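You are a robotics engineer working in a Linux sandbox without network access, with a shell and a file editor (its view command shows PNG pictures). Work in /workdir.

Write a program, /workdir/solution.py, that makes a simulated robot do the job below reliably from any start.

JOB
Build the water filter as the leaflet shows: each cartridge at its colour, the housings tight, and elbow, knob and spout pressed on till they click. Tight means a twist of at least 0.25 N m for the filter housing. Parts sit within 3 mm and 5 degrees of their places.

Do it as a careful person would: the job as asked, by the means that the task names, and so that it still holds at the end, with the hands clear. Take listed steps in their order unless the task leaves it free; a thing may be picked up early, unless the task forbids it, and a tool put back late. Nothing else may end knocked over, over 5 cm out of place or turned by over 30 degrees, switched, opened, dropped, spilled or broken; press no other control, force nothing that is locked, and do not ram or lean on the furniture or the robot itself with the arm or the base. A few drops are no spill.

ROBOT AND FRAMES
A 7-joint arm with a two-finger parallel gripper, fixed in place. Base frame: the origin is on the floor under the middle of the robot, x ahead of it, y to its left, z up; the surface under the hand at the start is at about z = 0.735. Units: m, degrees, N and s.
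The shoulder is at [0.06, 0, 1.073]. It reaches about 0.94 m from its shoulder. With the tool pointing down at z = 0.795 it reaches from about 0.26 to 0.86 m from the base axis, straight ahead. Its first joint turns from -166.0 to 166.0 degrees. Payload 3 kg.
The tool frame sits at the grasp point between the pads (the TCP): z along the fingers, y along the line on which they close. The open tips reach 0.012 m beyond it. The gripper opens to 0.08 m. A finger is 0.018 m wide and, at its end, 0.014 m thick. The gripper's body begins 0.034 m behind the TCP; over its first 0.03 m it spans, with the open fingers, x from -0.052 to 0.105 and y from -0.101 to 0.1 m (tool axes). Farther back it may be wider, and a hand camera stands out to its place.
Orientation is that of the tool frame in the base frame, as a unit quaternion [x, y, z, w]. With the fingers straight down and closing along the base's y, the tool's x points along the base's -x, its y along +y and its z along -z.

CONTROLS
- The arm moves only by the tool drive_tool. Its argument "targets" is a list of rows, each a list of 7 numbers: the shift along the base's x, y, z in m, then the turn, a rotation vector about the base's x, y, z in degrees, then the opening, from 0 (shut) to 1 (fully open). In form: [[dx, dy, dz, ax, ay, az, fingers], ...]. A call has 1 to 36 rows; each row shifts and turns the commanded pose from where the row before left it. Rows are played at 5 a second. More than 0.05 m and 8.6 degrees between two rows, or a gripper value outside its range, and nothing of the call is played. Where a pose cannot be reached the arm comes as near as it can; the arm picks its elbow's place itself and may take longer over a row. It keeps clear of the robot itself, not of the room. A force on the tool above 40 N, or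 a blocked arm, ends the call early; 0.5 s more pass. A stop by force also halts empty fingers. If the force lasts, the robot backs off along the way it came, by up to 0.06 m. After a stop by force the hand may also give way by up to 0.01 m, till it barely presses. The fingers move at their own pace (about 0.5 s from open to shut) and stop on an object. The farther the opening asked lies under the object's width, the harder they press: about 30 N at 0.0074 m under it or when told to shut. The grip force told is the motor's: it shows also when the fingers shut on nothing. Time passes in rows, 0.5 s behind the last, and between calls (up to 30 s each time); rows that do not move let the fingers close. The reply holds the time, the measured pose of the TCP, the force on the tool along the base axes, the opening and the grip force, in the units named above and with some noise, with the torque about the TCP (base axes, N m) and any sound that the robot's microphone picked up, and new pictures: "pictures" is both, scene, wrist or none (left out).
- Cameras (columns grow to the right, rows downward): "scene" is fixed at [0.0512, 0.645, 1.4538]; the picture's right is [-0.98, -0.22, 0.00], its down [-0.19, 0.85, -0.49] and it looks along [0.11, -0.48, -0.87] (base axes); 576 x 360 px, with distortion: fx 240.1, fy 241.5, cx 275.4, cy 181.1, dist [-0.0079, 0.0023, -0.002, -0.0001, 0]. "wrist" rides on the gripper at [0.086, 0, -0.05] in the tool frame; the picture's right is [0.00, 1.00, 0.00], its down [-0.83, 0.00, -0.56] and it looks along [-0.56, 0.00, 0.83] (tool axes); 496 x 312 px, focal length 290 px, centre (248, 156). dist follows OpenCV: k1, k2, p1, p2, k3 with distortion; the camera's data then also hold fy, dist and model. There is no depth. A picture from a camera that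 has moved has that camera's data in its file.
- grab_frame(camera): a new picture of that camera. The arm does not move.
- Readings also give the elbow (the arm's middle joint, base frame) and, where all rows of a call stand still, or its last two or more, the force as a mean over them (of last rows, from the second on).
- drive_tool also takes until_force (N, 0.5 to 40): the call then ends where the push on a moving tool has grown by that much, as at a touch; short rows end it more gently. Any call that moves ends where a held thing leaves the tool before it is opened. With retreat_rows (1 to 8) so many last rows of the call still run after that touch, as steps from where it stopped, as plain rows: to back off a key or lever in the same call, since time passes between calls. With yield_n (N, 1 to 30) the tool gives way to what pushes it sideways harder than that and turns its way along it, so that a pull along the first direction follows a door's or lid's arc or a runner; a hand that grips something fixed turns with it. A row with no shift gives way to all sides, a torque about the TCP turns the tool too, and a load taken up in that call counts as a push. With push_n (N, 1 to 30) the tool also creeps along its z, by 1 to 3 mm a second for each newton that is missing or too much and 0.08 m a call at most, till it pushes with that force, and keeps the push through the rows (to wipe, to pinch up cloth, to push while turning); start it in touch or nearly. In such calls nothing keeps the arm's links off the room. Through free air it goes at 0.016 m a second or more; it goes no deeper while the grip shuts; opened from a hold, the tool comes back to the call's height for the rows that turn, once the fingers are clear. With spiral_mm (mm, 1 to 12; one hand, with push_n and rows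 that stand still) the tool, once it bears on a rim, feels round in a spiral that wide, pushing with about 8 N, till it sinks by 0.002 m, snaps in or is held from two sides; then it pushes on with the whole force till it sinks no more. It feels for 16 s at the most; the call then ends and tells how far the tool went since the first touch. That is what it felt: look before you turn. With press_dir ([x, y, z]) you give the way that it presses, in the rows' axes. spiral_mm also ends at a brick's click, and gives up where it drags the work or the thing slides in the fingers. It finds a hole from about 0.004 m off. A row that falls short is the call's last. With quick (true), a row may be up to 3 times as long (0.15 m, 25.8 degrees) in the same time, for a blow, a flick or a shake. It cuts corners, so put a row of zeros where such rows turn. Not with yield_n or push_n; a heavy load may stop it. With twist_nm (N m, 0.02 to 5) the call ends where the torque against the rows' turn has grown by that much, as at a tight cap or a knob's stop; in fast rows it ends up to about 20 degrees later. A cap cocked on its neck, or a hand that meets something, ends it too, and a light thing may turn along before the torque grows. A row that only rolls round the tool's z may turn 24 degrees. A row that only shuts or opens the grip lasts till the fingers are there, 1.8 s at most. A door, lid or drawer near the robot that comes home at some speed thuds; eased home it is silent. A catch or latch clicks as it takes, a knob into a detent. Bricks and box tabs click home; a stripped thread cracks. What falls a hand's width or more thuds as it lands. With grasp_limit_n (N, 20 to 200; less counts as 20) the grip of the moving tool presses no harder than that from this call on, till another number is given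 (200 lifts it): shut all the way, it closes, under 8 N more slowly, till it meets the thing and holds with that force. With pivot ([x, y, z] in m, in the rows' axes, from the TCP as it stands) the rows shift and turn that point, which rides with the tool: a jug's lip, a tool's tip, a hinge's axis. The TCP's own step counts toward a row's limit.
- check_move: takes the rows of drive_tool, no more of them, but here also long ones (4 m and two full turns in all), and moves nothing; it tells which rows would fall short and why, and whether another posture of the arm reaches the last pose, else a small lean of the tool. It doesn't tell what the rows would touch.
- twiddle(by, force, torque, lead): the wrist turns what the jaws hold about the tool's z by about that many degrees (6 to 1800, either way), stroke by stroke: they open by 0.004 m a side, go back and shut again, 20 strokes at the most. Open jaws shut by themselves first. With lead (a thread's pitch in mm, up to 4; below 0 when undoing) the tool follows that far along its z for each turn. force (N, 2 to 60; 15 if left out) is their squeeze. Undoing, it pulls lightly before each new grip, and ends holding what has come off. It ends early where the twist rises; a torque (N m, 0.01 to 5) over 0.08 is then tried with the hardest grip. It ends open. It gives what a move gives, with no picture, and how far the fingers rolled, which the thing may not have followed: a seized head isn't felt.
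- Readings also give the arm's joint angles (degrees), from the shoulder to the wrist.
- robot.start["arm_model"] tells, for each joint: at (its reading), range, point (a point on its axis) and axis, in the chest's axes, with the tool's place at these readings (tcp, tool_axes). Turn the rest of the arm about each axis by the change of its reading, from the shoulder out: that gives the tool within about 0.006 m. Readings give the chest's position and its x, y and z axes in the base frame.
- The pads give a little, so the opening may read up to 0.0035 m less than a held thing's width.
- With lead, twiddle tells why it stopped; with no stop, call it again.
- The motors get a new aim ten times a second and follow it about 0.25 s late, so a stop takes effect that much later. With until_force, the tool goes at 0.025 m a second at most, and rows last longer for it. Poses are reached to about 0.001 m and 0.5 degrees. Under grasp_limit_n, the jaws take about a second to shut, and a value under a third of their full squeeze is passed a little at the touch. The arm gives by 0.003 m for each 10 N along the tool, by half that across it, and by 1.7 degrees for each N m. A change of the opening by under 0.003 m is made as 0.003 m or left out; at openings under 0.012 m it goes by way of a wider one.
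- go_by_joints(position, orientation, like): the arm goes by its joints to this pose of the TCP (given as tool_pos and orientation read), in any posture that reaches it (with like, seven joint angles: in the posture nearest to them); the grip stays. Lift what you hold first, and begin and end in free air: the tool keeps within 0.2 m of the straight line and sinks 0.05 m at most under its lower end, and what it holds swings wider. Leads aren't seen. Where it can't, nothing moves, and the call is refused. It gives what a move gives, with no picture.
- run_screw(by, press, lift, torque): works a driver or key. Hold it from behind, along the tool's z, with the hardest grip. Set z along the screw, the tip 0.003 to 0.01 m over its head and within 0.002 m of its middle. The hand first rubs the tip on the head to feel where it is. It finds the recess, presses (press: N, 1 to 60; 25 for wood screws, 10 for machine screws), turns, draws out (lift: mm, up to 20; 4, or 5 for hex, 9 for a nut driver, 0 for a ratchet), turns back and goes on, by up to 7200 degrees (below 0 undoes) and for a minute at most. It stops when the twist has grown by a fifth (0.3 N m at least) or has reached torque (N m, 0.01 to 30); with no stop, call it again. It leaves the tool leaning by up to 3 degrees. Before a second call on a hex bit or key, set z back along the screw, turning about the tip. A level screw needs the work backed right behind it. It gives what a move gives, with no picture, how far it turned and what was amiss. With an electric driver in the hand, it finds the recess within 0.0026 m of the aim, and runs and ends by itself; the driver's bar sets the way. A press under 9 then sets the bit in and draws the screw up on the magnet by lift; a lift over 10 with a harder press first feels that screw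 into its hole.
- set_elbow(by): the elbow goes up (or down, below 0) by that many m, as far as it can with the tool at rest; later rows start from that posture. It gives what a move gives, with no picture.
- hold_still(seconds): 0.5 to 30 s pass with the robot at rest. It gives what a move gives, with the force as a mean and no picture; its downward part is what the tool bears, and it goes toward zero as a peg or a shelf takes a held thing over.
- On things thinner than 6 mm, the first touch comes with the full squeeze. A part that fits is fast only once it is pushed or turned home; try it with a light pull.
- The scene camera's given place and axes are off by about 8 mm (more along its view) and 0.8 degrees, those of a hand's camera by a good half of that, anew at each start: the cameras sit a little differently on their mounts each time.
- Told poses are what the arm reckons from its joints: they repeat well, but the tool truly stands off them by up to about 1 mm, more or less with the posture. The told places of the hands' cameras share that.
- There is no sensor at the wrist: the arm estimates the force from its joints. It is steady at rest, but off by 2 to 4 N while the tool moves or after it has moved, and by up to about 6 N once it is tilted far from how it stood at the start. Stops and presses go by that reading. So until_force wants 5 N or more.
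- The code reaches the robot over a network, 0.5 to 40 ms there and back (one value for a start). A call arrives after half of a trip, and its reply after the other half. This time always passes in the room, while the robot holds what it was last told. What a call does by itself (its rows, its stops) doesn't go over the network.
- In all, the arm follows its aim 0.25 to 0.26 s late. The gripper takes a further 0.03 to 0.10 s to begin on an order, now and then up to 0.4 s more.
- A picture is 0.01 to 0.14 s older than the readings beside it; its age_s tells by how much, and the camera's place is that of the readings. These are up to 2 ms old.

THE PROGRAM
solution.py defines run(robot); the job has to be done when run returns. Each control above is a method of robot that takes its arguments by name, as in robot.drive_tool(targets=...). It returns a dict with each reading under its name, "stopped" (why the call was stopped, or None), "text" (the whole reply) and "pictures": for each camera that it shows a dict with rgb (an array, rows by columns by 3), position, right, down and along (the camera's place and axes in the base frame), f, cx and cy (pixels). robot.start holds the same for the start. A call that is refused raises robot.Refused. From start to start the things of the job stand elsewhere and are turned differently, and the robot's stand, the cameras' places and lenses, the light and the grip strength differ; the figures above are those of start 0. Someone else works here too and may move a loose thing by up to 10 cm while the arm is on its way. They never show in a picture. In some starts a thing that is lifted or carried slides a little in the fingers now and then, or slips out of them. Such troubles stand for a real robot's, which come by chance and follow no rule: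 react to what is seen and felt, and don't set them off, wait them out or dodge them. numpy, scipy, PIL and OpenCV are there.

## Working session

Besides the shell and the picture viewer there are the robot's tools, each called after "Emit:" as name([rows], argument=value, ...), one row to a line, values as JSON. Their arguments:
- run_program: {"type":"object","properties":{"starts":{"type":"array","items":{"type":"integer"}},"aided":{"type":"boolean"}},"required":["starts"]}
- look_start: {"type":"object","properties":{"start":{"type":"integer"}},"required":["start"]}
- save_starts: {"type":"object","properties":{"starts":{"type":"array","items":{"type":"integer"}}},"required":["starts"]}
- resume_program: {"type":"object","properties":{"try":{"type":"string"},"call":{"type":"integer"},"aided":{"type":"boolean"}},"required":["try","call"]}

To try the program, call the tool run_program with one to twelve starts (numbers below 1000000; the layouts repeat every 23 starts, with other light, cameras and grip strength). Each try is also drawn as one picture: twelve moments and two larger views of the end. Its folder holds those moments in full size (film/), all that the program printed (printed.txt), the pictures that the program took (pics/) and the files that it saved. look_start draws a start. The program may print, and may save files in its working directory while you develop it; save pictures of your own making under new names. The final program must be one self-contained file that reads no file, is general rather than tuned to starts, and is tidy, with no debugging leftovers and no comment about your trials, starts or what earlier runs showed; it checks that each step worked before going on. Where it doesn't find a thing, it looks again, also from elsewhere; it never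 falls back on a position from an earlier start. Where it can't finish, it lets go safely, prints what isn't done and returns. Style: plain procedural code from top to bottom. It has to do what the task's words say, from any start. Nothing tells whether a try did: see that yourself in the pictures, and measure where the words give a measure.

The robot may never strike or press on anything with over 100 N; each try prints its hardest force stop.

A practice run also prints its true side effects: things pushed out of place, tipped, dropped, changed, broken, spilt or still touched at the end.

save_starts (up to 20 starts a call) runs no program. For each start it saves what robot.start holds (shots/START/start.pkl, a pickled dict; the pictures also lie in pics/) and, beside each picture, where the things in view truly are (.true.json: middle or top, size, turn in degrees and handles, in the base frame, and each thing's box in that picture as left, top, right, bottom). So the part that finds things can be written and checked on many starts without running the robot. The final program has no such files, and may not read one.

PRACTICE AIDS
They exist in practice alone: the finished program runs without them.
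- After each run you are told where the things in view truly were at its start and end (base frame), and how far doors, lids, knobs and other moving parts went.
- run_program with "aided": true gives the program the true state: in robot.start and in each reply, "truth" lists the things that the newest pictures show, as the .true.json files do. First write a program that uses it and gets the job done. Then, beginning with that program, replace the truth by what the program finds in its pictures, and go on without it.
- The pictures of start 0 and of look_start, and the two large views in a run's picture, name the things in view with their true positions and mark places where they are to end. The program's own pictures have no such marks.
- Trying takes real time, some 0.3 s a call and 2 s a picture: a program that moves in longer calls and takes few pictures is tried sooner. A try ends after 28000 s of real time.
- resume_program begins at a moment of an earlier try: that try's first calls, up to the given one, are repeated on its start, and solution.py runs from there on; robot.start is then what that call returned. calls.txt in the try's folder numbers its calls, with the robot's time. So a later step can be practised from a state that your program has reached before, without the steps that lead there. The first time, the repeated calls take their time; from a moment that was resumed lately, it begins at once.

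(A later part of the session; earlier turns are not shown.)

```bash
cd /workdir && cat src/70_planning.py
```

```text
# ---------------------------------------------------------------------------- planning

KEYED = ('elbow', 'spout')
WALL = 7.5
HAND_ROOM = 120.0


def holds(places, yaws, tilts, width, backs=(0,), cost=0.0, steepest=-1, frame=np.eye(4)):
    """Ways to hold a part; those that lean no more than steepest will do for fitting it."""
    return [{'pose': shift(*place) @ frame @ turn(z=yaw) @ turn(y=tilt) @ DOWN @ shift(z=-back), 'width': width,
             'cost': cost + back / 10, 'final': abs(tilt) <= steepest}
            for place in places for yaw in yaws for tilt in tilts for back in backs]


def ways_to_hold(kind):
    near, far = range(-25, 26, 5), [tilt for tilt in range(-140, 141, 10) if abs(tilt) > 25]
    if kind == 'seal':
        return (holds([(0, 24.5, 3)], (0, 180), range(-40, 41, 5), WALL, (6, 8, 10), steepest=40) +
                holds([(0, 0, 3)], [0], range(-80, 81, 5), 55, (2, 5, 8, 10), steepest=40))
    if kind in CARTRIDGES:
        steep = [tilt for tilt in range(-145, 146, 5) if abs(tilt) > 35]
        return (holds([(0, 0, 79)], [0], [*near, *far], 33.4, (0, 4), steepest=40) +
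                holds([(0, 0, 64), (0, 0, 49), (0, 0, 18)], [0], far, 33.4, (0, 4), cost=0.2) +
                holds([(0, 0, 88)], [0], steep, 33.4, (4, 8), cost=3) +
                holds([(0, 0, 49)], [0], (-100, -90, -80, 80, 90, 100), 33.4, (7, 9), cost=4))
    if kind == 'housing':
        return (holds([(0, 0, 103)], [0], near, 52, steepest=25) +
                holds([(0, 0, 92), (0, 0, 33)], [0], far, 52, (0, 5), cost=0.6) +
                holds([(0, 0, 11)], [0], [tilt for tilt in far if abs(tilt) > 90], 57, (0, 5), cost=1) +
                holds([(0, 0, 75), (0, 0, 58)], [0], far, 52, (0, 5)))
    if kind == 'knob':
        return (holds([(0, 0, 14.5), (0, 0, 16.5)], [0], range(-40, 41, 5), 26.4, steepest=30) +
                holds([(0, 0, 4), (0, 0, 10), (0, 0, 16)], [0], (-150, *far, 150), 26.4, (0, 5), cost=1))
    if kind == 'elbow':
        yaws = [side + yaw for side in (0, 180) for yaw in range(-30, 31, 10)]
        tilts = [side * tilt for side in (-1, 1) for tilt in range(30, 127, 6)]
        lengthwise = [hold for skew in (-13, -7, 0, 7, 13)
                      for hold in holds([carry(turn(z=skew), (-5.5, 0, 23.6))], (skew - 90, skew + 90), tilts, 37.5,
                                        [6], cost=0.5 + abs(skew) / 50)]
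        return (holds([(0, 0, 24.5)], yaws, range(-55, 56, 5), 26, steepest=55) + lengthwise +
                holds([(0, 0, 22)], (0, 180), (-66, -60, 60, 66), 26, [5], cost=0.5) +
                holds([(0, 0, 5)], range(0, 360, 20), (-140, -130, 130, 140), 26, [4], cost=1) +
                holds([(0, 0, 15.5)], (0, 180), range(0, 360, 15), 31, [5], cost=0.5, frame=turn(x=90)))
    flat = [side * tilt for side in (-1, 1) for tilt in range(50, 131, 10)]
    return (holds([on_bend(70), on_bend(90)], (-90, 90), range(-35, 36, 5), 10, [-3], steepest=35) +
            holds([(0, 0, 55), (0, 0, 80), (0, 0, 105)], (0, 180), flat, 10, (6, 8, 10, 12), cost=3) +
            holds([(0, 0, 16)], (-20, 0, 20, 160, 180, 200), flat[::2], 25, (2, 5, 9), cost=3) +
            [hold for angle in (30, 70, 110, 150, 180)
             for hold in holds([on_bend(angle)], (0, 180), flat[::2], 10, (8, 10, 12), cost=4, frame=turn(x=angle))])


def grips_for(kind):
    """The ways to hold a part in which the hand doesn't foul it; one for fitting also has to show its foot."""
    grips, shape = [], SHAPES[kind]
    for grip in ways_to_hold(kind):
        pads = np.stack(grid((-9, -4, 0, 4, 9), np.array([-1, 1]) * (grip['width'] / 2 + 2), range(-20, 13, 4)), 1)
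        palm, fingers = [gaps(carry(grip['pose'], points), shape).min() for points in (BODY_POINTS, pads)]
        camera = grip['pose'] @ CAMERA_MOUNT
        foot = (shape[0]['half'][0] + 1) * unit(camera[:3, 3] * [1, 1, 0])
        in_picture = angle_between(foot - camera[:3, 3], camera[:3, 2]) < 25.5
        shown = in_picture and not hidden(camera[:3, 3], foot[None], shape, 0)[0]
        blind = not shown and (kind == 'spout' or kind == 'housing' and camera[2, 3] > 140)
        if palm > 4.5 and (fingers > 0.1 or grip['width'] == WALL):
            grips.append(dict(grip, final=grip['final'] and (shown or kind in (*KEYED, 'seal')),
                              cost=grip['cost'] + 2.5 * blind))
    return {key: np.array([grip[key] for grip in grips]) for key in grips[0]}


def raised(tools, distance):
    """Tool poses drawn back as nearly upward as the part between the fingers allows."""
    closing = tools[..., :3, 1]
    return shift(*(distance * unit(UP - closing[..., 2:] * closing)).T) @ tools


def on_peg(kind, pose):
    """Whether a part is the spout and stands up, as it does only on a peg."""
    return kind == 'spout' and pose[2, 2] > 0.9


def in_the_way(job, part):
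    """What the hand has to miss when it grips a part; lying parts count as thinner, since they roll aside."""
    rolling = [thing for thing in things_but(job, part) if thing['kind'] in LENGTHS and abs(thing['pose'][2, 2]) < 0.3]
    thinner = [dict(solid, half=(solid['half'][0] - 2.5, solid['half'][1])) for solid in solids_of(rolling)]
    return obstacles(job, part, *rolling) + thinner


def efforts(tools, widths, solids, lift):
    """How awkward it is to grip or let go at each tool pose and to rise from it; infinite where it can't be done."""
    shape, widths = tools.shape[:-2], np.broadcast_to(widths, tools.shape[:-2]).ravel()
    tools = tools.reshape(-1, 4, 4)
    tilt, slope = angle_between(tools[:, :3, 2], -UP), np.abs(tools[:, 2, 1])
    load = np.maximum(strain(tools), strain(shift(z=lift) @ tools))
    costs = np.full(len(tools), np.inf)
    for width in np.unique(widths):
        chosen = np.flatnonzero((widths == width) & (load < 0.95) & (tilt < 95) & (slope < 0.5))
        tips = np.vstack([finger_points(width + 7), finger_points(width)])
        if len(chosen):
            fingers = clearance(tools[chosen], solids, tips)
            chosen, fingers = chosen[fingers > 0.7], fingers[fingers > 0.7]
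        if len(chosen):
            body = np.min([clearance(raised(tools[chosen], d), solids, BODY_POINTS) for d in (0, 35, 75)], 0)
            costs[chosen] = np.where(body > 3.5, 1.5 * ramp(body, 14, 3) + ramp(fingers, 5, 0), np.inf)
    costs += 2 * load ** 2 + (tilt / 60) ** 2 + 4 * slope + np.abs(posture(tools)['roll']) / 400
    return costs.reshape(shape)


def repeats(part, tools, within=12):
    """A cost for each tool pose that has been tried on a part in vain."""
    flat = tools.reshape(-1, 4, 4)
    return sum(2.5 * (separation(flat, miss) < within).reshape(tools.shape[:-2]) for miss in part['misses'])


def alike_poses(kind, pose):
    """All the poses in which a part would look the same."""
    if kind in KEYED:
        return pose[None]
    if abs(pose[2, 2]) < 0.998:
        pose = pose @ turn(z=heading(pose[2, :3]))
    poses = pose @ SPINS
    return np.vstack([poses, poses @ shift(z=LENGTHS[kind]) @ turn(x=180)]) if kind in (*CARTRIDGES, 'seal') else poses


def free_spots(job, part):
    """Level, open places on the board or the table before it, the handiest first."""
    board = first_of(job, 'board')
    spots = carry(board['pose'], np.stack(grid(np.arange(-400, 401, 40), np.arange(-290, 100, 30), [0]), 1))
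    around = spots[:, None] + 65 * SPINS[::4, :3, 0]
    heights = ground_height(job, around.reshape(-1, 3)).reshape(len(spots), -1)
    spots[:, 2], around[..., 2] = heights[:, 0], heights
    masks = [view['free'] for view in job['survey']]
    wood = belief(job, job['survey'], masks, 'pine', around).min(1)
    room = gaps(spots, solids_of(things_but(job, part, board)))
    usable = (np.ptp(heights, axis=1) < 1) & (room > 70) & ((heights[:, 0] > TABLE) | (wood > 0.35))
    ways = [np.linalg.norm(spots - place, axis=1) for place in (middle_of(part), middle_of(job['base']))]
    costs = np.abs(np.hypot(*(spots - SHOULDER)[:, :2].T) - 520) - 2 * np.minimum(room, 170) + 0.25 * sum(ways)
    chosen = []
    for spot in spots[usable][np.argsort(costs[usable])]:
        if all(np.linalg.norm(spot - other) > 130 for other in chosen):
            chosen.append(spot)
    return chosen[:3]


def stops_for(job, part):
    """Lots of poses in which a part can be put down, the best lot first; alike poses share a row."""
    kind, beside = part['kind'], solids_of(things_but(job, part, first_of(job, 'board')))
    pegs = first_of(job, 'stand')['pose'] @ shift(z=13), job['base']['pose'] @ shift(157, 24, SLAB + 3)
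    lots = [(peg @ SPINS)[gaps(carry(peg @ SPINS, NOZZLE), beside) > 35, None] for peg in pegs if kind == 'spout']
    for spot in free_spots(job, part):
        ways = [shift(*spot) @ way for way in resting_ways(kind)]
        if kind == 'spout':
            lying = np.vstack(ways)[::3]
            lots += [lying[gaps(carry(lying, points_on(kind)), beside).min(1) > 15, None]]
        elif kind == 'elbow':
            lots += [ways[0][::2, None], np.vstack(ways[1:3])[::3, None], ways[3][::3, None]]
        else:
            lots += [(ways[0] @ SPINS)[None]]
            if kind != 'seal':
                lots += [ways[1][::2, None] @ turn(z=[0, 180])]
    return [lot for lot in lots if len(lot)]


def with_leans(kind, stops):
    """Adds to each row of stops the leaning poses from which a squat part, once let go, falls into that stop."""
    if kind not in ('knob', 'elbow'):
        return stops
    angle, middle = 30 if kind == 'knob' and stops[0, 0, 2, 2] > 0.9 else 16, shift(z=LENGTHS[kind] / 2)
    axes = np.eye(3)[[k for k in range(kind == 'knob', 2) if abs(stops[0, 0, 2, k]) < 0.5]]
    leans = middle @ turn(*angle * np.vstack([axes, -axes]).T) @ inverse(middle)
    ground = carry(stops[0, 0], points_on(kind))[:, 2].min()
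    return np.hstack([stops, *[shift(z=ground) @ on_ground(kind, stops @ lean) for lean in leans]])


def plan_move(job, part, seat, lift):
    """The best way to bring a part to its seat, or else to a stop from which it can be taken further; or None.

    A free seal would be squashed by a grip across it, so it is first taken by its wall and hung round its post.
    """
    kind, solids = part['kind'], in_the_way(job, part)
    grips, poses, seats = grips_for(kind), alike_poses(kind, part['pose']), alike_poses(kind, seat)[:len(SPINS)]
    tools, widths, final = poses[:, None] @ grips['pose'], grips['width'], grips['final']
    picking = efforts(tools, widths, solids, 40) + grips['cost'] + repeats(part, tools)
    hung = kind == 'seal' and np.linalg.norm((middle_of(part) - seat[:3, 3])[:2]) < 21
    if kind == 'seal':
        final = final & ((widths == WALL) != hung)
        seats = seats if hung else seats @ shift(0, 10, 11)
    if not np.isfinite(picking).any():
        return None
    placing = np.full((len(seats), len(final)), np.inf)
    placing[:, final] = efforts(seats[:, None] @ grips['pose'][final], widths[final], solids, lift)
    ahead, goals, direct, tables = placing.min(0), seats[placing.argmin(0)], final & (widths != WALL), []
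    for stops in [] if hung else stops_for(job, part):
        if (picking + ahead).min() < 6 + 5 * len(tables):
            break
        releases = with_leans(kind, stops)
        table = efforts(releases[:, :, None] @ grips['pose'], widths, solids, 40)
        if on_peg(kind, stops[0, 0]):
            table[..., ~final & (grips['pose'][:, 2, 3] > 120)] = np.inf
        tables.append((releases, stops.shape[1], table))
        for releases, settled, table in tables * 3:
            onward = (table[:, :settled] + grips['cost'] + ahead).min((1, 2), keepdims=True)
            through = (table + onward + 2 + (np.arange(table.shape[1]) >= settled)[:, None]).reshape(-1, len(final))
            better = through.min(0) < ahead
            ahead[better], direct[better] = through.min(0)[better], False
            goals[better] = releases.reshape(-1, 4, 4)[through.argmin(0)[better]]
    spin, index = np.unravel_index(np.argmin(picking + ahead), picking.shape)
    plan = {'cost': picking[spin, index] + ahead[index], 'part': part, 'pose': poses[spin], 'tool': tools[spin, index],
            'width': widths[index], 'goal': goals[index], 'direct': direct[index], 'rough': False}
    return plan if np.isfinite(plan['cost']) else None


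def plan_fetch(job, part):
    """A plan to take a hemmed-in part to a free place, in whatever way the fingers fit round it; or None."""
    middle, low = middle_of(part), heights_of(part)[0]
    spots = [spot for spot in free_spots(job, part) if np.linalg.norm(spot - middle) > 70]
    yaws, tilts, backs = grid(np.arange(0, 360, 10), np.arange(-45, 46, 15), (0, 6, 10))
    spans = (carry(part['pose'], points_on(part['kind'])) - middle) @ turn(z=yaws)[:, :3, 1].T
    centred = shift(*middle) @ turn(z=yaws) @ shift(y=(spans.min(0) + spans.max(0)) / 2)
    tools = centred @ turn(y=tilts) @ DOWN @ shift(z=-backs)
    widths, solids = 2 * np.ceil(np.ptp(spans, axis=0) / 2), in_the_way(job, part)
    costs = efforts(tools, widths, solids, 40) + widths / 10 + backs / 10 + repeats(part, tools)
    palm = gaps(carry(tools, BODY_POINTS), solids_of([part])).min(1)
    fitting = np.flatnonzero(np.isfinite(costs) & (widths < 68) & (palm > 4))
    if not len(fitting) or not spots:
        return None
    moves = np.vstack([shift(*spot) @ SPINS[::4] @ shift(*-middle[:2], -low) for spot in spots[:2]])
    costs = costs[fitting] + efforts(moves[:, None] @ tools[fitting], widths[fitting], solids, 40)
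    move, index = np.unravel_index(np.argmin(costs), costs.shape)
    plan = {'cost': costs[move, index], 'part': part, 'pose': part['pose'], 'tool': tools[fitting[index]],
            'width': widths[fitting[index]], 'goal': moves[move] @ part['pose'], 'direct': False, 'rough': True}
    return plan if np.isfinite(plan['cost']) else None


def nozzle_room(poses, seat):
    """How far the nozzle of a spout is from the axis of a seat."""
    return np.linalg.norm((carry(poses, NOZZLE) - seat[:3, 3])[..., :2], axis=-1)


def plan_swivel(job, spout, seat):
    """A plan to turn the spout on its stand till its nozzle leaves the hand room over a seat; or None."""
    grips, peg, angles = grips_for('spout'), shift(*spout['pose'][:3, 3]), np.arange(-120, 121)
    poses = peg @ turn(z=angles) @ inverse(peg) @ spout['pose']
    tools = poses[::10, None] @ grips['pose']
    costs = efforts(tools, grips['width'], in_the_way(job, spout), 40) + repeats(spout, tools)
    rooms, plans = nozzle_room(poses, seat), []
    for last in 10 * np.flatnonzero(rooms[::10] > HAND_ROOM + 10):
        way = np.linspace(len(angles) // 2, last, len(angles)).astype(int)
        gain = min(rooms[last], 160) / 30 - abs(angles[last]) / 100
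        totals = costs[np.unique(way // 10)].max(0) + grips['cost'] - gain
        path = poses[way] @ grips['pose'][np.argmin(totals)]
        plans.append({'cost': totals.min(), 'part': spout, 'pose': spout['pose'], 'tool': path[0], 'path': path,
                      'width': grips['width'][0], 'rough': False})
    return min((plan for plan in plans if np.isfinite(plan['cost'])), key=lambda plan: plan['cost'], default=None)


def plan_push(job, part):
    """Two tool poses between which the shut fingers can push a hemmed-in part towards more room; or None."""
    body = carry(part['pose'], points_on(part['kind']))
    low, top = heights_of(part)
    beside = solids_of(things_but(job, part, first_of(job, 'board')))
    yaws, tilts = grid((0, 90, 180, 270), (-40, -20, 0, 20, 40))
    starts, ends, costs = [], [], []
    for spin in SPINS[::2]:
        way = spin[:3, 0]
        for level, length in zip(*grid((low - 1, (low + top) / 2, top - 10), (40, 80))):
            rooms = gaps(body + np.linspace(0, length, 6)[:, None, None] * way, beside).min(1)
            touched = body[body[:, 2] > level]
            middle = touched.mean(0)
            reaches = np.linalg.norm(middle + np.outer((0, length), way) - SHOULDER, axis=1)
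            if rooms.min() > min(rooms[0], 0) - 1 and reaches[1] < max(reaches[0] - 10, 850):
                tips = middle + way * (((touched - middle) @ way).min() - 20) + UP * (level - middle[2])
                tools = shift(*tips) @ spin @ turn(z=yaws) @ turn(y=tilts) @ DOWN @ shift(z=-12)
                starts += list(tools)
                ends += list(shift(*way * (length + 10)) @ tools)
                costs += [length / 40 - min(rooms[-1], 45) / 8] * len(tools)
    if not costs:
        return None
    starts, ends = np.array(starts), np.array(ends)
    middles = shift(*((ends - starts)[:, :3, 3] / 2).T) @ starts
    effort = efforts(np.array([starts, middles, ends]), 0, obstacles(job, part), 40).max(0)
    costs = costs + effort + repeats(part, starts, 40)
    best = np.argmin(costs)
    return (starts[best], ends[best]) if np.isfinite(costs[best]) else None
```

```bash
cd /workdir && cat src/10_frames.py src/20_parts.py src/30_arm.py
```

```text
"""Builds the water filter: seals, cartridges, housings, elbow, knob and spout, in that order.

Lengths are in millimetres and angles in degrees. A pose is a 4 x 4 matrix in the robot's base
frame; a part's own frame sits in the middle of its foot, with z along its axis.
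"""
from contextlib import suppress
from functools import partial

import cv2
import numpy as np
from scipy.ndimage import maximum_filter1d
from scipy.spatial.transform import Rotation

# ---------------------------------------------------------------------------- poses

UP = np.array([0.0, 0.0, 1.0])
DOWN = np.diag([-1.0, 1.0, -1.0, 1.0])


def unit(v):
    return v / (np.linalg.norm(v, axis=-1, keepdims=True) + 1e-12)


def wrap(angle):
    return (angle + 180) % 360 - 180


def shift(x=0.0, y=0.0, z=0.0):
    offset = np.stack(np.broadcast_arrays(x, y, z), -1)
    pose = np.tile(np.eye(4), offset.shape[:-1] + (1, 1))
    pose[..., :3, 3] = offset
    return pose


def turn(x=0.0, y=0.0, z=0.0):
    vector = np.stack(np.broadcast_arrays(x, y, z), -1).astype(float)
    pose = np.tile(np.eye(4), vector.shape[:-1] + (1, 1))
    matrices = Rotation.from_rotvec(vector.reshape(-1, 3), degrees=True).as_matrix()
    pose[..., :3, :3] = matrices.reshape(vector.shape[:-1] + (3, 3))
    return pose


def inverse(pose):
    return np.linalg.inv(pose)


def carry(pose, points):
    """Points given in the frame of a pose (or of many poses), in the frame outside it."""
    points = np.asarray(points, float)
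    if points.ndim == 1:
        return pose[..., :3, :3] @ points + pose[..., :3, 3]
    return points @ np.swapaxes(pose[..., :3, :3], -1, -2) + pose[..., None, :3, 3]


def heading(vector):
    return np.degrees(np.arctan2(vector[..., 1], vector[..., 0]))


def angle_between(a, b):
    return np.degrees(np.arccos(np.clip(np.sum(unit(a) * unit(b), -1), -1, 1)))


def step_between(a, b):
    """Shift and rotation vector, along the base's axes, that lead from one pose to another."""
    rotation = Rotation.from_matrix(b[:3, :3] @ a[:3, :3].T)
    return b[:3, 3] - a[:3, 3], rotation.as_rotvec(degrees=True)


def grid(*axes):
    return [values.ravel() for values in np.meshgrid(*axes, indexing='ij')]


def in_batches(function, rows, size):
    """A function's results for many rows, worked out a few at a time to spare memory."""
    return np.concatenate([function(rows[first:first + size]) for first in range(0, len(rows), size)])


SPINS = turn(z=np.arange(0, 360, 7.5))

# ---------------------------------------------------------------------------- the things

TABLE = 735.0
BOARD = 747.0
SLAB = 34.0
BOSS_TOP = 52.0
BOSSES = (-90.0, 0.0, 90.0)
NOZZLE = (0, -70, 111)


def tube(start, end, radius, colour, bore=0.0, edges='sides foot top'):
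    """A cylinder; edges names those of its outlines that show well in a picture."""
    start, end = np.array(start, float), np.array(end, float)
    swing = unit(np.cross(UP, end - start)) * angle_between(UP, end - start)
    return {'pose': shift(*(start + end) / 2) @ turn(*swing), 'half': (radius, np.linalg.norm(end - start) / 2),
            'bore': bore, 'colour': colour, 'edges': edges}


def post(x, y, low, high, radius, colour, **details):
    return tube((x, y, low), (x, y, high), radius, colour, **details)


def block(middle, half, colour, rounding=0.0):
    return {'pose': shift(*middle), 'half': half, 'rounding': rounding, 'colour': colour, 'edges': 'outline'}


def on_bend(angle):
    """A point on the middle line of the spout's bend."""
    return 0, -35 + 35 * np.cos(np.radians(angle)), 130 + 35 * np.sin(np.radians(angle))


def spout_shape():
    line = [(0, 0, 38), *map(on_bend, range(0, 181, 20)), NOZZLE]
    return [post(0, 0, 0, 30, 12.5, 'chrome', edges='sides foot')] + [
        dict(tube(a, b, 5, 'chrome', edges='sides'), padding=13) for a, b in zip(line, line[1:])]


SHAPES = {
    'board': [block((0, 0, -6), (360, 165, 6), 'walnut')],
    'leaflet': [dict(block((0, 0, 0), (225, 6, 156), 'print'), pose=shift(0, 255, 120) @ turn(x=-30))],
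    'base': [block((0, 0, 17), (185, 50, 17), 'white', rounding=5),
             post(-157, 0, SLAB, 46.5, 6.1, 'blue'),
             post(157, -27, SLAB, 44, 3.7, 'brass'),
             post(157, 24, SLAB, 50, 5, 'chrome', edges=''),
             *[post(x, 0, SLAB, BOSS_TOP, 21, 'white', edges='') for x in BOSSES],
             *[post(x, 0, BOSS_TOP, 72, 5.7, 'white', edges='') for x in BOSSES]],
    'rest': [block((0, 0, 6), (125, 16, 6), 'white')],
    'stand': [block((0, 0, 6), (45, 45, 6), 'pine'), post(0, 0, 12, 31, 4, 'pine', edges='')],
    'seal': [post(0, 0, 0.3, 5.7, 28.3, 'black', bore=22.6, edges='foot top bore')],
    'sediment': [post(0, 0, 0, 97.5, 17.3, 'white', bore=7.5, edges='sides foot top bore')],
    'carbon': [post(0, 0, 0, 97.5, 17.3, 'black', bore=7.5)],
    'mineral': [post(0, 0, 0, 97.5, 17.3, 'orange', bore=7.5, edges='sides foot top bore')],
    'housing': [post(0, 0, 0, 19.3, 28.8, 'blue', bore=23),
                post(0, 0, 19.3, 112, 26.8, 'clear', edges='sides'),
                post(0, 0, 112, 121, 22, 'clear', edges='')],
    'elbow': [post(0, 0, 0.4, 31.2, 12.9, 'grey'),
              tube((-20.2, 0, 23.6), (-12, 0, 23.6), 6.5, 'grey', edges='sides'),
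              tube((-23.9, 0, 23.6), (-20.2, 0, 23.6), 7, 'blue')],
    'knob': [post(0, 0, 0.6, 16.1, 13.5, 'blue')],
    'spout': spout_shape(),
}
CHANNEL = [block((0, 0, 2), (125, 12, 2), 'white')] + [block((0, y, 6), (125, 3, 6), 'white') for y in (-15, 15)]
TABLE_TOP = block((700, 0, TABLE - 100), (3000, 3000, 100), 'pine')
CARTRIDGES = ('sediment', 'carbon', 'mineral')
LENGTHS = {'seal': 6, 'housing': 121, 'elbow': 31, 'knob': 19, 'spout': 170, **dict.fromkeys(CARTRIDGES, 97.5)}
FLAT_TILTS = {'knob': 90.0, 'spout': 93.3}
CORE_HEIGHTS = {'base': 30, 'rest': 6, 'stand': 10, 'housing': 28, 'knob': 10, 'elbow': 13, 'seal': 3}


def new_thing(kind, pose=np.eye(4)):
    return {'kind': kind, 'shape': SHAPES[kind], 'pose': pose, 'score': 0.0,
            'misses': [], 'doubts': [], 'failures': 0, 'fast': False}


def solids_of(things):
    return [dict(piece, pose=thing['pose'] @ piece['pose']) for thing in things for piece in thing['shape']]


def things_but(job, *left_out):
    return [thing for thing in job['things'] if all(thing is not other for other in left_out)]


def middle_of(thing):
    return carry(thing['pose'], UP * LENGTHS.get(thing['kind'], SLAB) / 2)


def heights_of(part):
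    """Heights of the lowest and the highest point of a part."""
    heights = []
    for piece in solids_of([part]):
        x, y, z, middle = piece['pose'][2]
        reach = np.dot(piece['half'], (np.hypot(x, y), abs(z)))
        heights += [middle - reach, middle + reach]
    return min(heights), max(heights)


def obstacles(job, *left_out):
    """The solids to keep clear of; thin pipes are padded, lest they slip between the points that stand for the hand."""
    things = things_but(job, job['held'], *left_out)
    solids = solids_of([dict(thing, shape=CHANNEL) if thing['kind'] == 'rest' else thing for thing in things])
    return [TABLE_TOP] + [dict(solid, half=np.add(solid['half'], solid.get('padding', 0))) for solid in solids]


# ---------------------------------------------------------------------------- the arm

SHOULDER = np.array([60.0, 0.0, 1073.0])
UPPER_ARM, FOREARM, WRIST_OFFSET, TOOL_LENGTH = 326.6, 392.8, 88.0, 207.0
CAMERA_PITCH = 55.75
CAMERA_MOUNT = shift(86, 0, -50) @ turn(y=CAMERA_PITCH - 90) @ turn(z=90)


def posture(tools):
    """Wrist, elbow, spare reach and the three wrist angles of the arm with its elbow up."""
    along = tools[..., :3, 2]
    flange = tools[..., :3, 3] - TOOL_LENGTH * along
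    wrist = flange
    for _ in range(5):
        line = wrist - SHOULDER
        length = np.linalg.norm(line, axis=-1, keepdims=True)
        line = line / length
        above = unit(UP - line[..., 2:] * line)
        dip = np.arccos(np.clip((length ** 2 + FOREARM ** 2 - UPPER_ARM ** 2) / (2 * length * FOREARM), -1, 1))
        elbow = wrist - FOREARM * (np.cos(dip) * line - np.sin(dip) * above)
        dip = np.maximum(dip, 0.1) + np.radians(12.1)
        forward = np.cos(dip) * line - np.sin(dip) * above
        side = unit(forward - np.sum(forward * along, -1, keepdims=True) * along)
        wrist = flange - WRIST_OFFSET * side
    under = -np.sin(dip) * line - np.cos(dip) * above
    roll = np.degrees(np.arctan2(np.sum(tools[..., :3, 1] * side, -1), -np.sum(tools[..., :3, 0] * side, -1)))
    return {'wrist': wrist, 'elbow': elbow,
            'spare': UPPER_ARM + FOREARM - np.linalg.norm(wrist - SHOULDER, axis=-1),
            'swing': angle_between(along - np.sum(along * forward, -1, keepdims=True) * forward, under),
            'bend': angle_between(forward, along),
            'roll': wrap(roll + 45) - 45}


def strain(tools):
    """Zero for an easy posture, rising to one at the limits of the arm and above one beyond them."""
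    arm = posture(tools)
    straight = np.maximum(20 - arm['bend'], 0)
    limits = [(45 - arm['spare']) / 43, (arm['spare'] - 370) / 60, (arm['swing'] - 60 + 4 * straight) / 45,
              (45 - arm['bend'] - 0.8 * straight) / 29, (arm['bend'] - 125) / 25, (np.abs(arm['roll'] + 45) - 100) / 57]
    return np.maximum(np.max(limits, 0), 0)


def polar(tool):
    """A tool pose as bearing, radius, height, yaw and the two parts of its tilt."""
    offset = tool[:3, 3] - SHOULDER
    bearing = heading(offset)
    local = turn(z=-bearing) @ tool @ DOWN
    tilt = unit(np.cross(UP, local[:3, 2])) * angle_between(UP, local[:3, 2])
    yaw = heading((turn(*-tilt) @ local)[:3, 0])
    roll = posture(tool)['roll']
    return np.array([bearing, np.hypot(*offset[:2]), tool[2, 3], wrap(yaw + roll) - roll, tilt[0], tilt[1]])


def from_polar(values):
    bearing, radius, height, yaw, tilt_x, tilt_y = np.asarray(values).T
    return shift(SHOULDER[0]) @ turn(z=bearing) @ shift(radius, 0, height) @ turn(tilt_x, tilt_y) @ turn(z=yaw) @ DOWN


def drawn_in(values):
    """Tool poses for rows of polar values, drawn towards the robot where the arm is too short."""
    values = np.array(values)
    for _ in range(4):
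        values[:, 1] -= np.maximum(4 - posture(from_polar(values))['spare'], 0)
    return from_polar(values)


def box_points(xs, ys, zs):
    """Points on the faces of a box, given the values to sample along each axis."""
    points = np.stack(grid(xs, ys, zs), 1)
    return points[((points == points.min(0)) | (points == points.max(0))).any(1)]


def finger_points(opening):
    profile = [(0, 12), (7, 12), (14, 12), (0, 3), (15, 3), (0, -8), (17, -8), (21, -20), (27, -33)]
    return np.array([(x, side * (opening / 2 + y), z) for x in (-9, -3, 3, 9) for side in (-1, 1) for y, z in profile])


def body_points():
    across = np.linspace(-102, 102, 17)
    palm = [(x, y, z) for x, z in ((0, -34), (11, -34), (-11, -34), (21, -35), (-21, -35)) for y in across]
    shell = box_points((-1, 0, 1), across[::2], (-50, -68, -86, -105))
    shell[:, 0] *= 23 + 9 * (1 - np.abs(shell[:, 1]) / 102)
    plug = box_points((-52, -38), (-19, -6, 6, 19), (-45, -62, -80, -100))
    camera = [(x, y, z) for x, z in ((45, -56), (58, -60), (72, -62), (86, -57), (99, -50), (104, -58), (110, -66),
                                     (100, -80), (88, -95)) for y in (-16, -5, 5, 16)]
    angle, depth = grid(np.radians(np.arange(0, 360, 30)), (-125, -150, -180, -215, -250))
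    flange = np.stack([58 * np.cos(angle), 58 * np.sin(angle), depth], 1)
    return np.vstack([palm, shell, plug, camera, flange])


BODY_POINTS = body_points()


def gaps(points, solids):
    """Distance from each point to the nearest solid, negative inside one."""
    flat = points.reshape(-1, 3).astype(np.float32)
    nearest = np.full(len(flat), 1000.0, np.float32)
    for solid in solids:
        pose, half = solid['pose'], solid['half']
        local = np.abs((flat - pose[:3, 3].astype(np.float32)) @ pose[:3, :3].astype(np.float32))
        if len(half) == 2:
            out = [np.hypot(local[:, 0], local[:, 1]) - half[0], local[:, 2] - half[1]]
        else:
            out = [local[:, k] - half[k] for k in range(3)]
        distance = np.sqrt(sum(np.maximum(v, 0) ** 2 for v in out)) + np.minimum(np.maximum.reduce(out), 0)
        np.minimum(nearest, distance, out=nearest, casting='unsafe')
    return nearest.reshape(points.shape[:-1])


def clearance(tools, solids, points):
    """For each tool pose, the least gap that the given points of the hand and the arm leave to the solids."""
    arm = posture(tools)
    links = arm['wrist'][:, None] + np.linspace(0, 1, 6)[:, None] * (arm['elbow'] - arm['wrist'])[:, None]
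    middle = tools[:, :3, 3].mean(0)
    spread = np.linalg.norm(tools[:, :3, 3] - middle, axis=1).max() + 320
    near = [solid for solid in solids if gaps(middle, [solid]) < spread]
    hand = in_batches(lambda some: gaps(carry(some, points), near).min(1), tools, 200)
    return np.minimum(hand, gaps(links, solids).min(1) - 75)
```

```bash
cd /workdir && cat src/80_handling.py src/90_run.py
```

```text
# ---------------------------------------------------------------------------- handling parts

TOUCH = 7.0
PEEK = 10.0


def opening_for(job, part, tool, width):
    """The widest opening around a part that the things next to it leave room for."""
    solids, plays = in_the_way(job, part), (22, 16, 11, 7)
    rooms = [clearance(tool[None], solids, finger_points(width + play))[0] for play in plays]
    return width + next(play for play, room in zip(plays, rooms) if room >= min(rooms[-1] - 0.5, 7))


def standoff(job, part, tool):
    """How far the tool has to be raised for the fingers to pass well over a part."""
    return max(heights_of(part)[1] - carry(tool, finger_points(job['opening']))[:, 2].min(), 0) + 18


def in_view(job, views, thing):
    """Whether pictures would show enough of a thing's outline to tell that it is there."""
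    return sum(len(visible_outline(thing, obstacles(job, thing), view, camera_of(job, view))[0]) for view in views) > 19


def still_there(job, part):
    """Checks in a new picture, if the part is in view, that it hasn't been moved since it was last found."""
    view, others, seen = take_picture(job), dict(job, things=things_but(job, part)), dict(part)
    if not in_view(job, [view], part):
        print('   still_there: not in view')  # DEBUG
        return True
    edges = fit(others, [view], [seen], [0.7, 0.7, 0.01, 0.01, 0.01, 0.01], (7, 5, 3, 2))[0]
    print('   still_there', round(edges, 2), round(rate(others, [view], seen), 2), middle_of(seen) - middle_of(part))  # DEBUG
    plain = edges > (0.4 if part['kind'] == 'spout' else 0.55) and rate(others, [view], seen) > 0.08
    confirmed = any(np.linalg.norm(middle_of(part) - place) < 4 for place in part['doubts'])
    part['doubts'] = [middle_of(part)]
    return confirmed or plain and np.linalg.norm(middle_of(seen) - middle_of(part)) < 3.5


def let_go(job):
    """Opens the fingers and draws the hand up from the part; from under the spout's bend it first backs out."""
    part, dropped = job['held'], lost_hold(job)
    job['held'] = None
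    if dropped:
        print('!! dropped', part['kind'], SPY.n)  # DEBUG
        print('Slipped out of the fingers:', part['kind'])
        place = middle_of(part)
        part['pose'] = shift(*place[:2], ground_height(job, place[None])[0])
    set_opening(job, opening_for(job, part, job['aim'], job['width']))
    if not dropped and on_peg(part['kind'], part['pose']) and angle_between(job['aim'][:3, 2], -UP) > 42:
        move_straight(job, job['aim'] @ shift(z=-45), pace=8)
    move_straight(job, raised(job['aim'], standoff(job, part, job['aim'])), pace=12)


def threaded(job):
    """Whether the hand grips across a seal that has stayed round, as it does round a post."""
    return job['held']['kind'] == 'seal' and job['reply']['gripper_width'] > 0.045


def take_hold(job, plan):
    """Grips a part as planned; tells whether it is then between the fingers."""
    part, tool, width = plan['part'], plan['tool'], plan['width']
    set_opening(job, opening_for(job, part, tool, width))
    above = raised(tool, standoff(job, part, tool))
    if travel(job, above) and not still_there(job, part):
        return False
    part['misses'].append(tool)
    if separation(tool_pose(job), above) > 5:
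        print('!! pick_up: not reached', part['kind'], SPY.n)  # DEBUG
        return False
    move_straight(job, tool, pace=4, until_force=TOUCH)
    short = carry(inverse(tool_pose(job)), tool[:3, 3])
    if np.linalg.norm(short) > 3.2:
        print('!! pick_up: touched early', part['kind'], SPY.n, short, job['reply']['contact_force'])  # DEBUG
        move_straight(job, above, pace=12)
        return False
    set_opening(job, width + 1)
    reached = shut(job)
    print('   gripped', round(reached, 1), job['reply']['gripper_force'])  # DEBUG
    job.update(held=part, grip=shift(short[0], 0, short[2]) @ inverse(tool) @ plan['pose'],
               width=width, gripped=max(reached, WALL))
    yielding = plan['rough'] or part['kind'] == 'seal' and width > WALL and reached < 29
    if not (width / 5 if yielding else max(width - 5, width / 2)) < reached < width + 4:
        print('!! pick_up: bad grip', part['kind'], SPY.n, reached)  # DEBUG
        let_go(job)
    return bool(job['held'])


def pick_up(job, plan):
    """Grips a part as planned and lifts it; tells whether it is then held."""
    if not take_hold(job, plan):
        return False
    lift = (plan['pose'][:3, 2] if on_peg(plan['part']['kind'], plan['pose']) else UP) * (8 if threaded(job) else 32)
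    if move_straight(job, shift(*lift) @ job['aim'], 8, until_force=9) or lost_hold(job):
        print('!! pick_up: not lifted', plan['part']['kind'], SPY.n, job['reply']['stopped'])  # DEBUG
        if not lost_hold(job):
            move_straight(job, plan['tool'], pace=4, until_force=TOUCH)
        let_go(job)
        return False
    plan['part'].update(misses=[], fast=False)
    return True


def swivel_spout(job, seat):
    """Turns the spout on its stand, if its nozzle is where the hand has to go to reach a seat."""
    spout = first_of(job, 'spout')
    for _ in range(3):
        crowding = nozzle_room(spout['pose'], seat) < HAND_ROOM and locate(job, spout)
        plan = plan_swivel(job, spout, seat) if crowding and on_peg('spout', spout['pose']) else None
        if plan is None:
            break
        print('   swivel', SPY.n, nozzle_room(spout['pose'], seat).round(), _err(spout))  # DEBUG
        if take_hold(job, plan):
            drive(job, steps_along(plan['path'], 4), until_force=9)
            print('   swivelled', job['reply']['stopped'], job['reply']['contact_force'])  # DEBUG
            let_go(job)
            locate(job, spout)
            print('   swivel done', SPY.n, nozzle_room(spout['pose'], seat).round(), _err(spout))  # DEBUG
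    spout['misses'] = []


def push_free(job, part):
    """Pushes a part that can't be gripped where it is to a place with more room; tells whether there is such a push."""
    push = plan_push(job, part)
    if push is None:
        return False
    start, end = push
    print('!! push', part['kind'], SPY.n, start[:3, 3], end[:3, 3])  # DEBUG
    part['misses'].append(start)
    set_opening(job, 0)
    if travel(job, raised(start, standoff(job, part, start))):
        if not move_straight(job, start, pace=4, until_force=TOUCH):
            move_straight(job, end, pace=4, until_force=TOUCH)
            part['pose'] = shift(*(job['aim'] - start)[:3, 3]) @ part['pose']
        rise(job, 60)
    set_opening(job, 80)
    return True


def hanging_pose(job, views, spout):
    """The pose of a spout that hangs by its bend: it may have rolled sideways, or slid down, which its foot shows."""
    view, rolls = views[-1], np.arange(-12, 12.1, 0.25)
    grasp = carry(inverse(spout['pose']), view['tool'][:3, 3])
    poses = spout['pose'] @ shift(*grasp) @ turn(y=rolls) @ shift(*-grasp)
    pose = poses[np.argmax(edge_merit(job, views, spout)(poses) - 0.003 * np.abs(rolls))]
    trial = dict(spout, pose=pose)
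    fit(job, views, [trial], [0.3, 0.15, 8, 0.2, 0.2, 0.2], (4, 3, 2, 1.5, 1.5), [view['tool']])
    sunk, foot = (pose - trial['pose'])[2, 3], project(view, camera_of(job, view), pose[:3, 3])
    return shift(z=-sunk) @ pose if 5 < sunk < LENGTHS['spout'] + 10 - grasp[2] and sample(view['free'], foot) else pose


def measure_grip(job, views):
    """Takes from pictures how the held part really sits between the fingers; it may have slid or swung."""
    part, tool = job['held'], views[-1]['tool']
    views, supple = [dict(view, tool=tool) for view in views], part['kind'] == 'seal'
    part['pose'] = before = tool @ job['grip']
    edges = edge_merit(job, views, part)

    def merit(poses):
        colours = likeness(job, views, [view['free'] for view in views], part, poses, 2)
        sunk = np.maximum(before[2, 3] - poses[:, 2, 3], 0)
        change = np.minimum((0.004 if supple else 0.012) * separation(shift(z=sunk) @ poses, before), 0.25)
        return edges(poses) + 0.5 * colours - 0.003 * sunk - change
    sink, swing = grid(np.arange(0, 25, 1.5), np.arange(-60, 61, 3))
    poses = shift(z=-sink) @ tool @ turn(y=swing) @ job['grip']
    slid = dict(part, pose=poses[np.argmax(merit(poses))])
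    polish(slid, merit, [2.5, 0.2, 2.5, 2 * supple, 5 if supple else 2, 0], tool, 300)
    gain = np.diff(merit(np.array([before, slid['pose']])))[0]
    if on_peg(part['kind'], before) and tool[2, 2] < -0.5:
        part['pose'] = hanging_pose(job, views, part)
    leeway = [1.5, 0.3, 1.5, 2, 4, 0.1] if supple else [0.4, 0.15, 0.6, 0.2, 0.4, 0.2]
    found = [fit(job, views, [option], leeway, (2.5, 2, 1.5), [tool])[0] for option in (part, slid)]
    if gain > (0.3 if part['kind'] in SNAPPING else 0.06) and found[1] > found[0]:
        part['pose'] = slid['pose']
    print('   measure_grip', np.round(found, 2), 'gain', round(gain, 2), *step_between(inverse(tool) @ before, inverse(tool) @ part['pose']), _held_err(job, views))  # DEBUG
    job['grip'] = inverse(tool) @ part['pose']


def tool_for(job, pose, height=0.0):
    """The tool pose that holds the part at a height over a pose."""
    return shift(z=height) @ pose @ inverse(job['grip'])


def lower(job, goal, height, force=TOUCH, pace=2.0):
    """Lowers the held part towards a height over a pose till it touches; tells the height that it got to."""
    move_straight(job, tool_for(job, goal, height), pace=pace, until_force=force)
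    print('   lower', round(job['held']['pose'][2, 3] - goal[2, 3], 1), job['held']['pose'][:2, 3] - goal[:2, 3], job['reply']['contact_force'], (job['reply']['stopped'] or '')[:150])  # DEBUG
    return job['held']['pose'][2, 3] - goal[2, 3]


def sink_and_look(job, goal, height):
    """Lowers the held part to a height over a pose; gives two pictures of it, before different backgrounds."""
    views, touched = [], False
    for level in (height + PEEK, height):
        if not touched and job['held']['pose'][2, 3] - goal[2, 3] > level + 2:
            touched = lower(job, goal, level, pace=5) > level + 3
        views.append(take_picture(job))
    return views


def reachable(job, tool):
    """Whether the hand, as it grips now, can take up a pose."""
    points = np.vstack([BODY_POINTS, finger_points(job['width'])])
    return strain(tool) < 1.1 and clearance(tool[None], obstacles(job), points)[0] > -1


# ---------------------------------------------------------------------------- the job

STEPS = ([('seal', x, 0) for x in BOSSES], [(kind, x, 0) for kind, x in zip(CARTRIDGES, BOSSES)],
         [('housing', x, 0) for x in BOSSES], [('elbow', -157, 0)], [('knob', 157, -27)], [('spout', 157, 24)])


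def seat_of(task):
    kind, x, y = task
    return shift(x, y, SEAT_HEIGHTS[kind])


def plan_task(job, task, part):
    heights, _, release = WAYS_DOWN[task[0]]
    return plan_move(job, part, job['base']['pose'] @ seat_of(task) @ shift(z=release), heights[0] - release)


def task_for(job, tasks, part):
    """The first of the tasks for a part's kind, unless the part already stands over the seat of another."""
    place = carry(inverse(job['base']['pose']), middle_of(part))[:2]
    return min((task for task in tasks if task[0] == part['kind']), key=lambda task: np.hypot(*(place - task[1:])) > 19)


def easiest(job, tasks):
    """Of the loose parts for some tasks, the one that is easiest to fit now."""
    def trouble(part):
        task = task_for(job, tasks, part)
        plan, way = plan_task(job, task, part), carry(job['base']['pose'], (*task[1:], 0)) - middle_of(part)
        return (plan['cost'] if plan else 100) + np.linalg.norm(way) / 100 + 50 * part['failures']
    return min((thing for thing in job['things'] if any(thing['kind'] == task[0] for task in tasks)), key=trouble)


def bring(job, plan, seat):
    """Carries out a plan, which leaves the hand empty; tells whether it went as planned."""
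    done = pick_up(job, plan) and (insert(job, seat) if plan['direct'] else put_down(job, plan['goal']))
    if job['held']:
        (let_go if done else put_aside)(job)
    return done


def install(job, tasks, part):
    """Finds a part, takes it to a seat by way of any stops that it needs, and checks it there; gives the task done."""
    kind, smooth, fetched = part['kind'], True, False
    if kind != 'spout':
        swivel_spout(job, job['base']['pose'] @ seat_of(task_for(job, tasks, part)))
    for _ in range(8):
        if not smooth:
            locate(job, job['base'])
        if not locate(job, part):
            break
        task = task_for(job, tasks, part)
        seat = seat_of(task)
        if sits_on(part, job['base']['pose'] @ seat) and (part['fast'] or kind not in (*SNAPPING, 'housing')):
            return task
        if kind != 'housing' or not sits_on(part, job['base']['pose'] @ seat, 12):
            plan = plan_task(job, task, part)
            if not fetched and (plan is None or len(part['misses']) % 3 == 2):
                plan = plan_fetch(job, part) or plan
            show_plan(job, task, part, plan)  # DEBUG
            if plan is None and not push_free(job, part):
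                break
            smooth = plan is not None and bring(job, plan, seat)
            fetched = smooth and plan['rough']
            if not smooth or not plan['direct']:
                continue
        firm = kind != 'housing' or screw_tight(job, part, seat)
        smooth = inspect(job, part, seat) and firm
        if smooth:
            return task
        print('!! not well', kind, SPY.n, firm)  # DEBUG
    return None


def build(job):
    """Does the steps in their order, and strikes each task off when it is done."""
    if not survey(job):
        return
    for tasks in job['steps']:
        failures = 0
        while tasks and failures < 4:
            part = easiest(job, tasks)
            task = install(job, tasks, part)
            if task:
                join_base(job, part, seat_of(task))
                tasks.remove(task)
            else:
                part['failures'] += 1
                failures += 1
        if tasks:
            return


def run(robot):
    job = {'robot': robot, 'reply': robot.start, 'opening': 80.0, 'held': None, 'sounds': '', 'mount': CAMERA_MOUNT,
           'things': [], 'steps': [list(step) for step in STEPS]}
    job['aim'] = home = tool_pose(job)
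    try:
        build(job)
    except (robot.Refused, ValueError) as trouble:
        print('CRASH', _tb.format_exc())  # DEBUG
        print('Stopped early:', trouble)
        if job['held']:
            put_aside(job)
    set_opening(job, 80)
    if not travel(job, home):
        rise(job, 120, until_force=15)
    left = [task[0] for tasks in job['steps'] for task in tasks]
    print('Not done: ' + ', '.join(left) if left else 'The water filter is built.')
```

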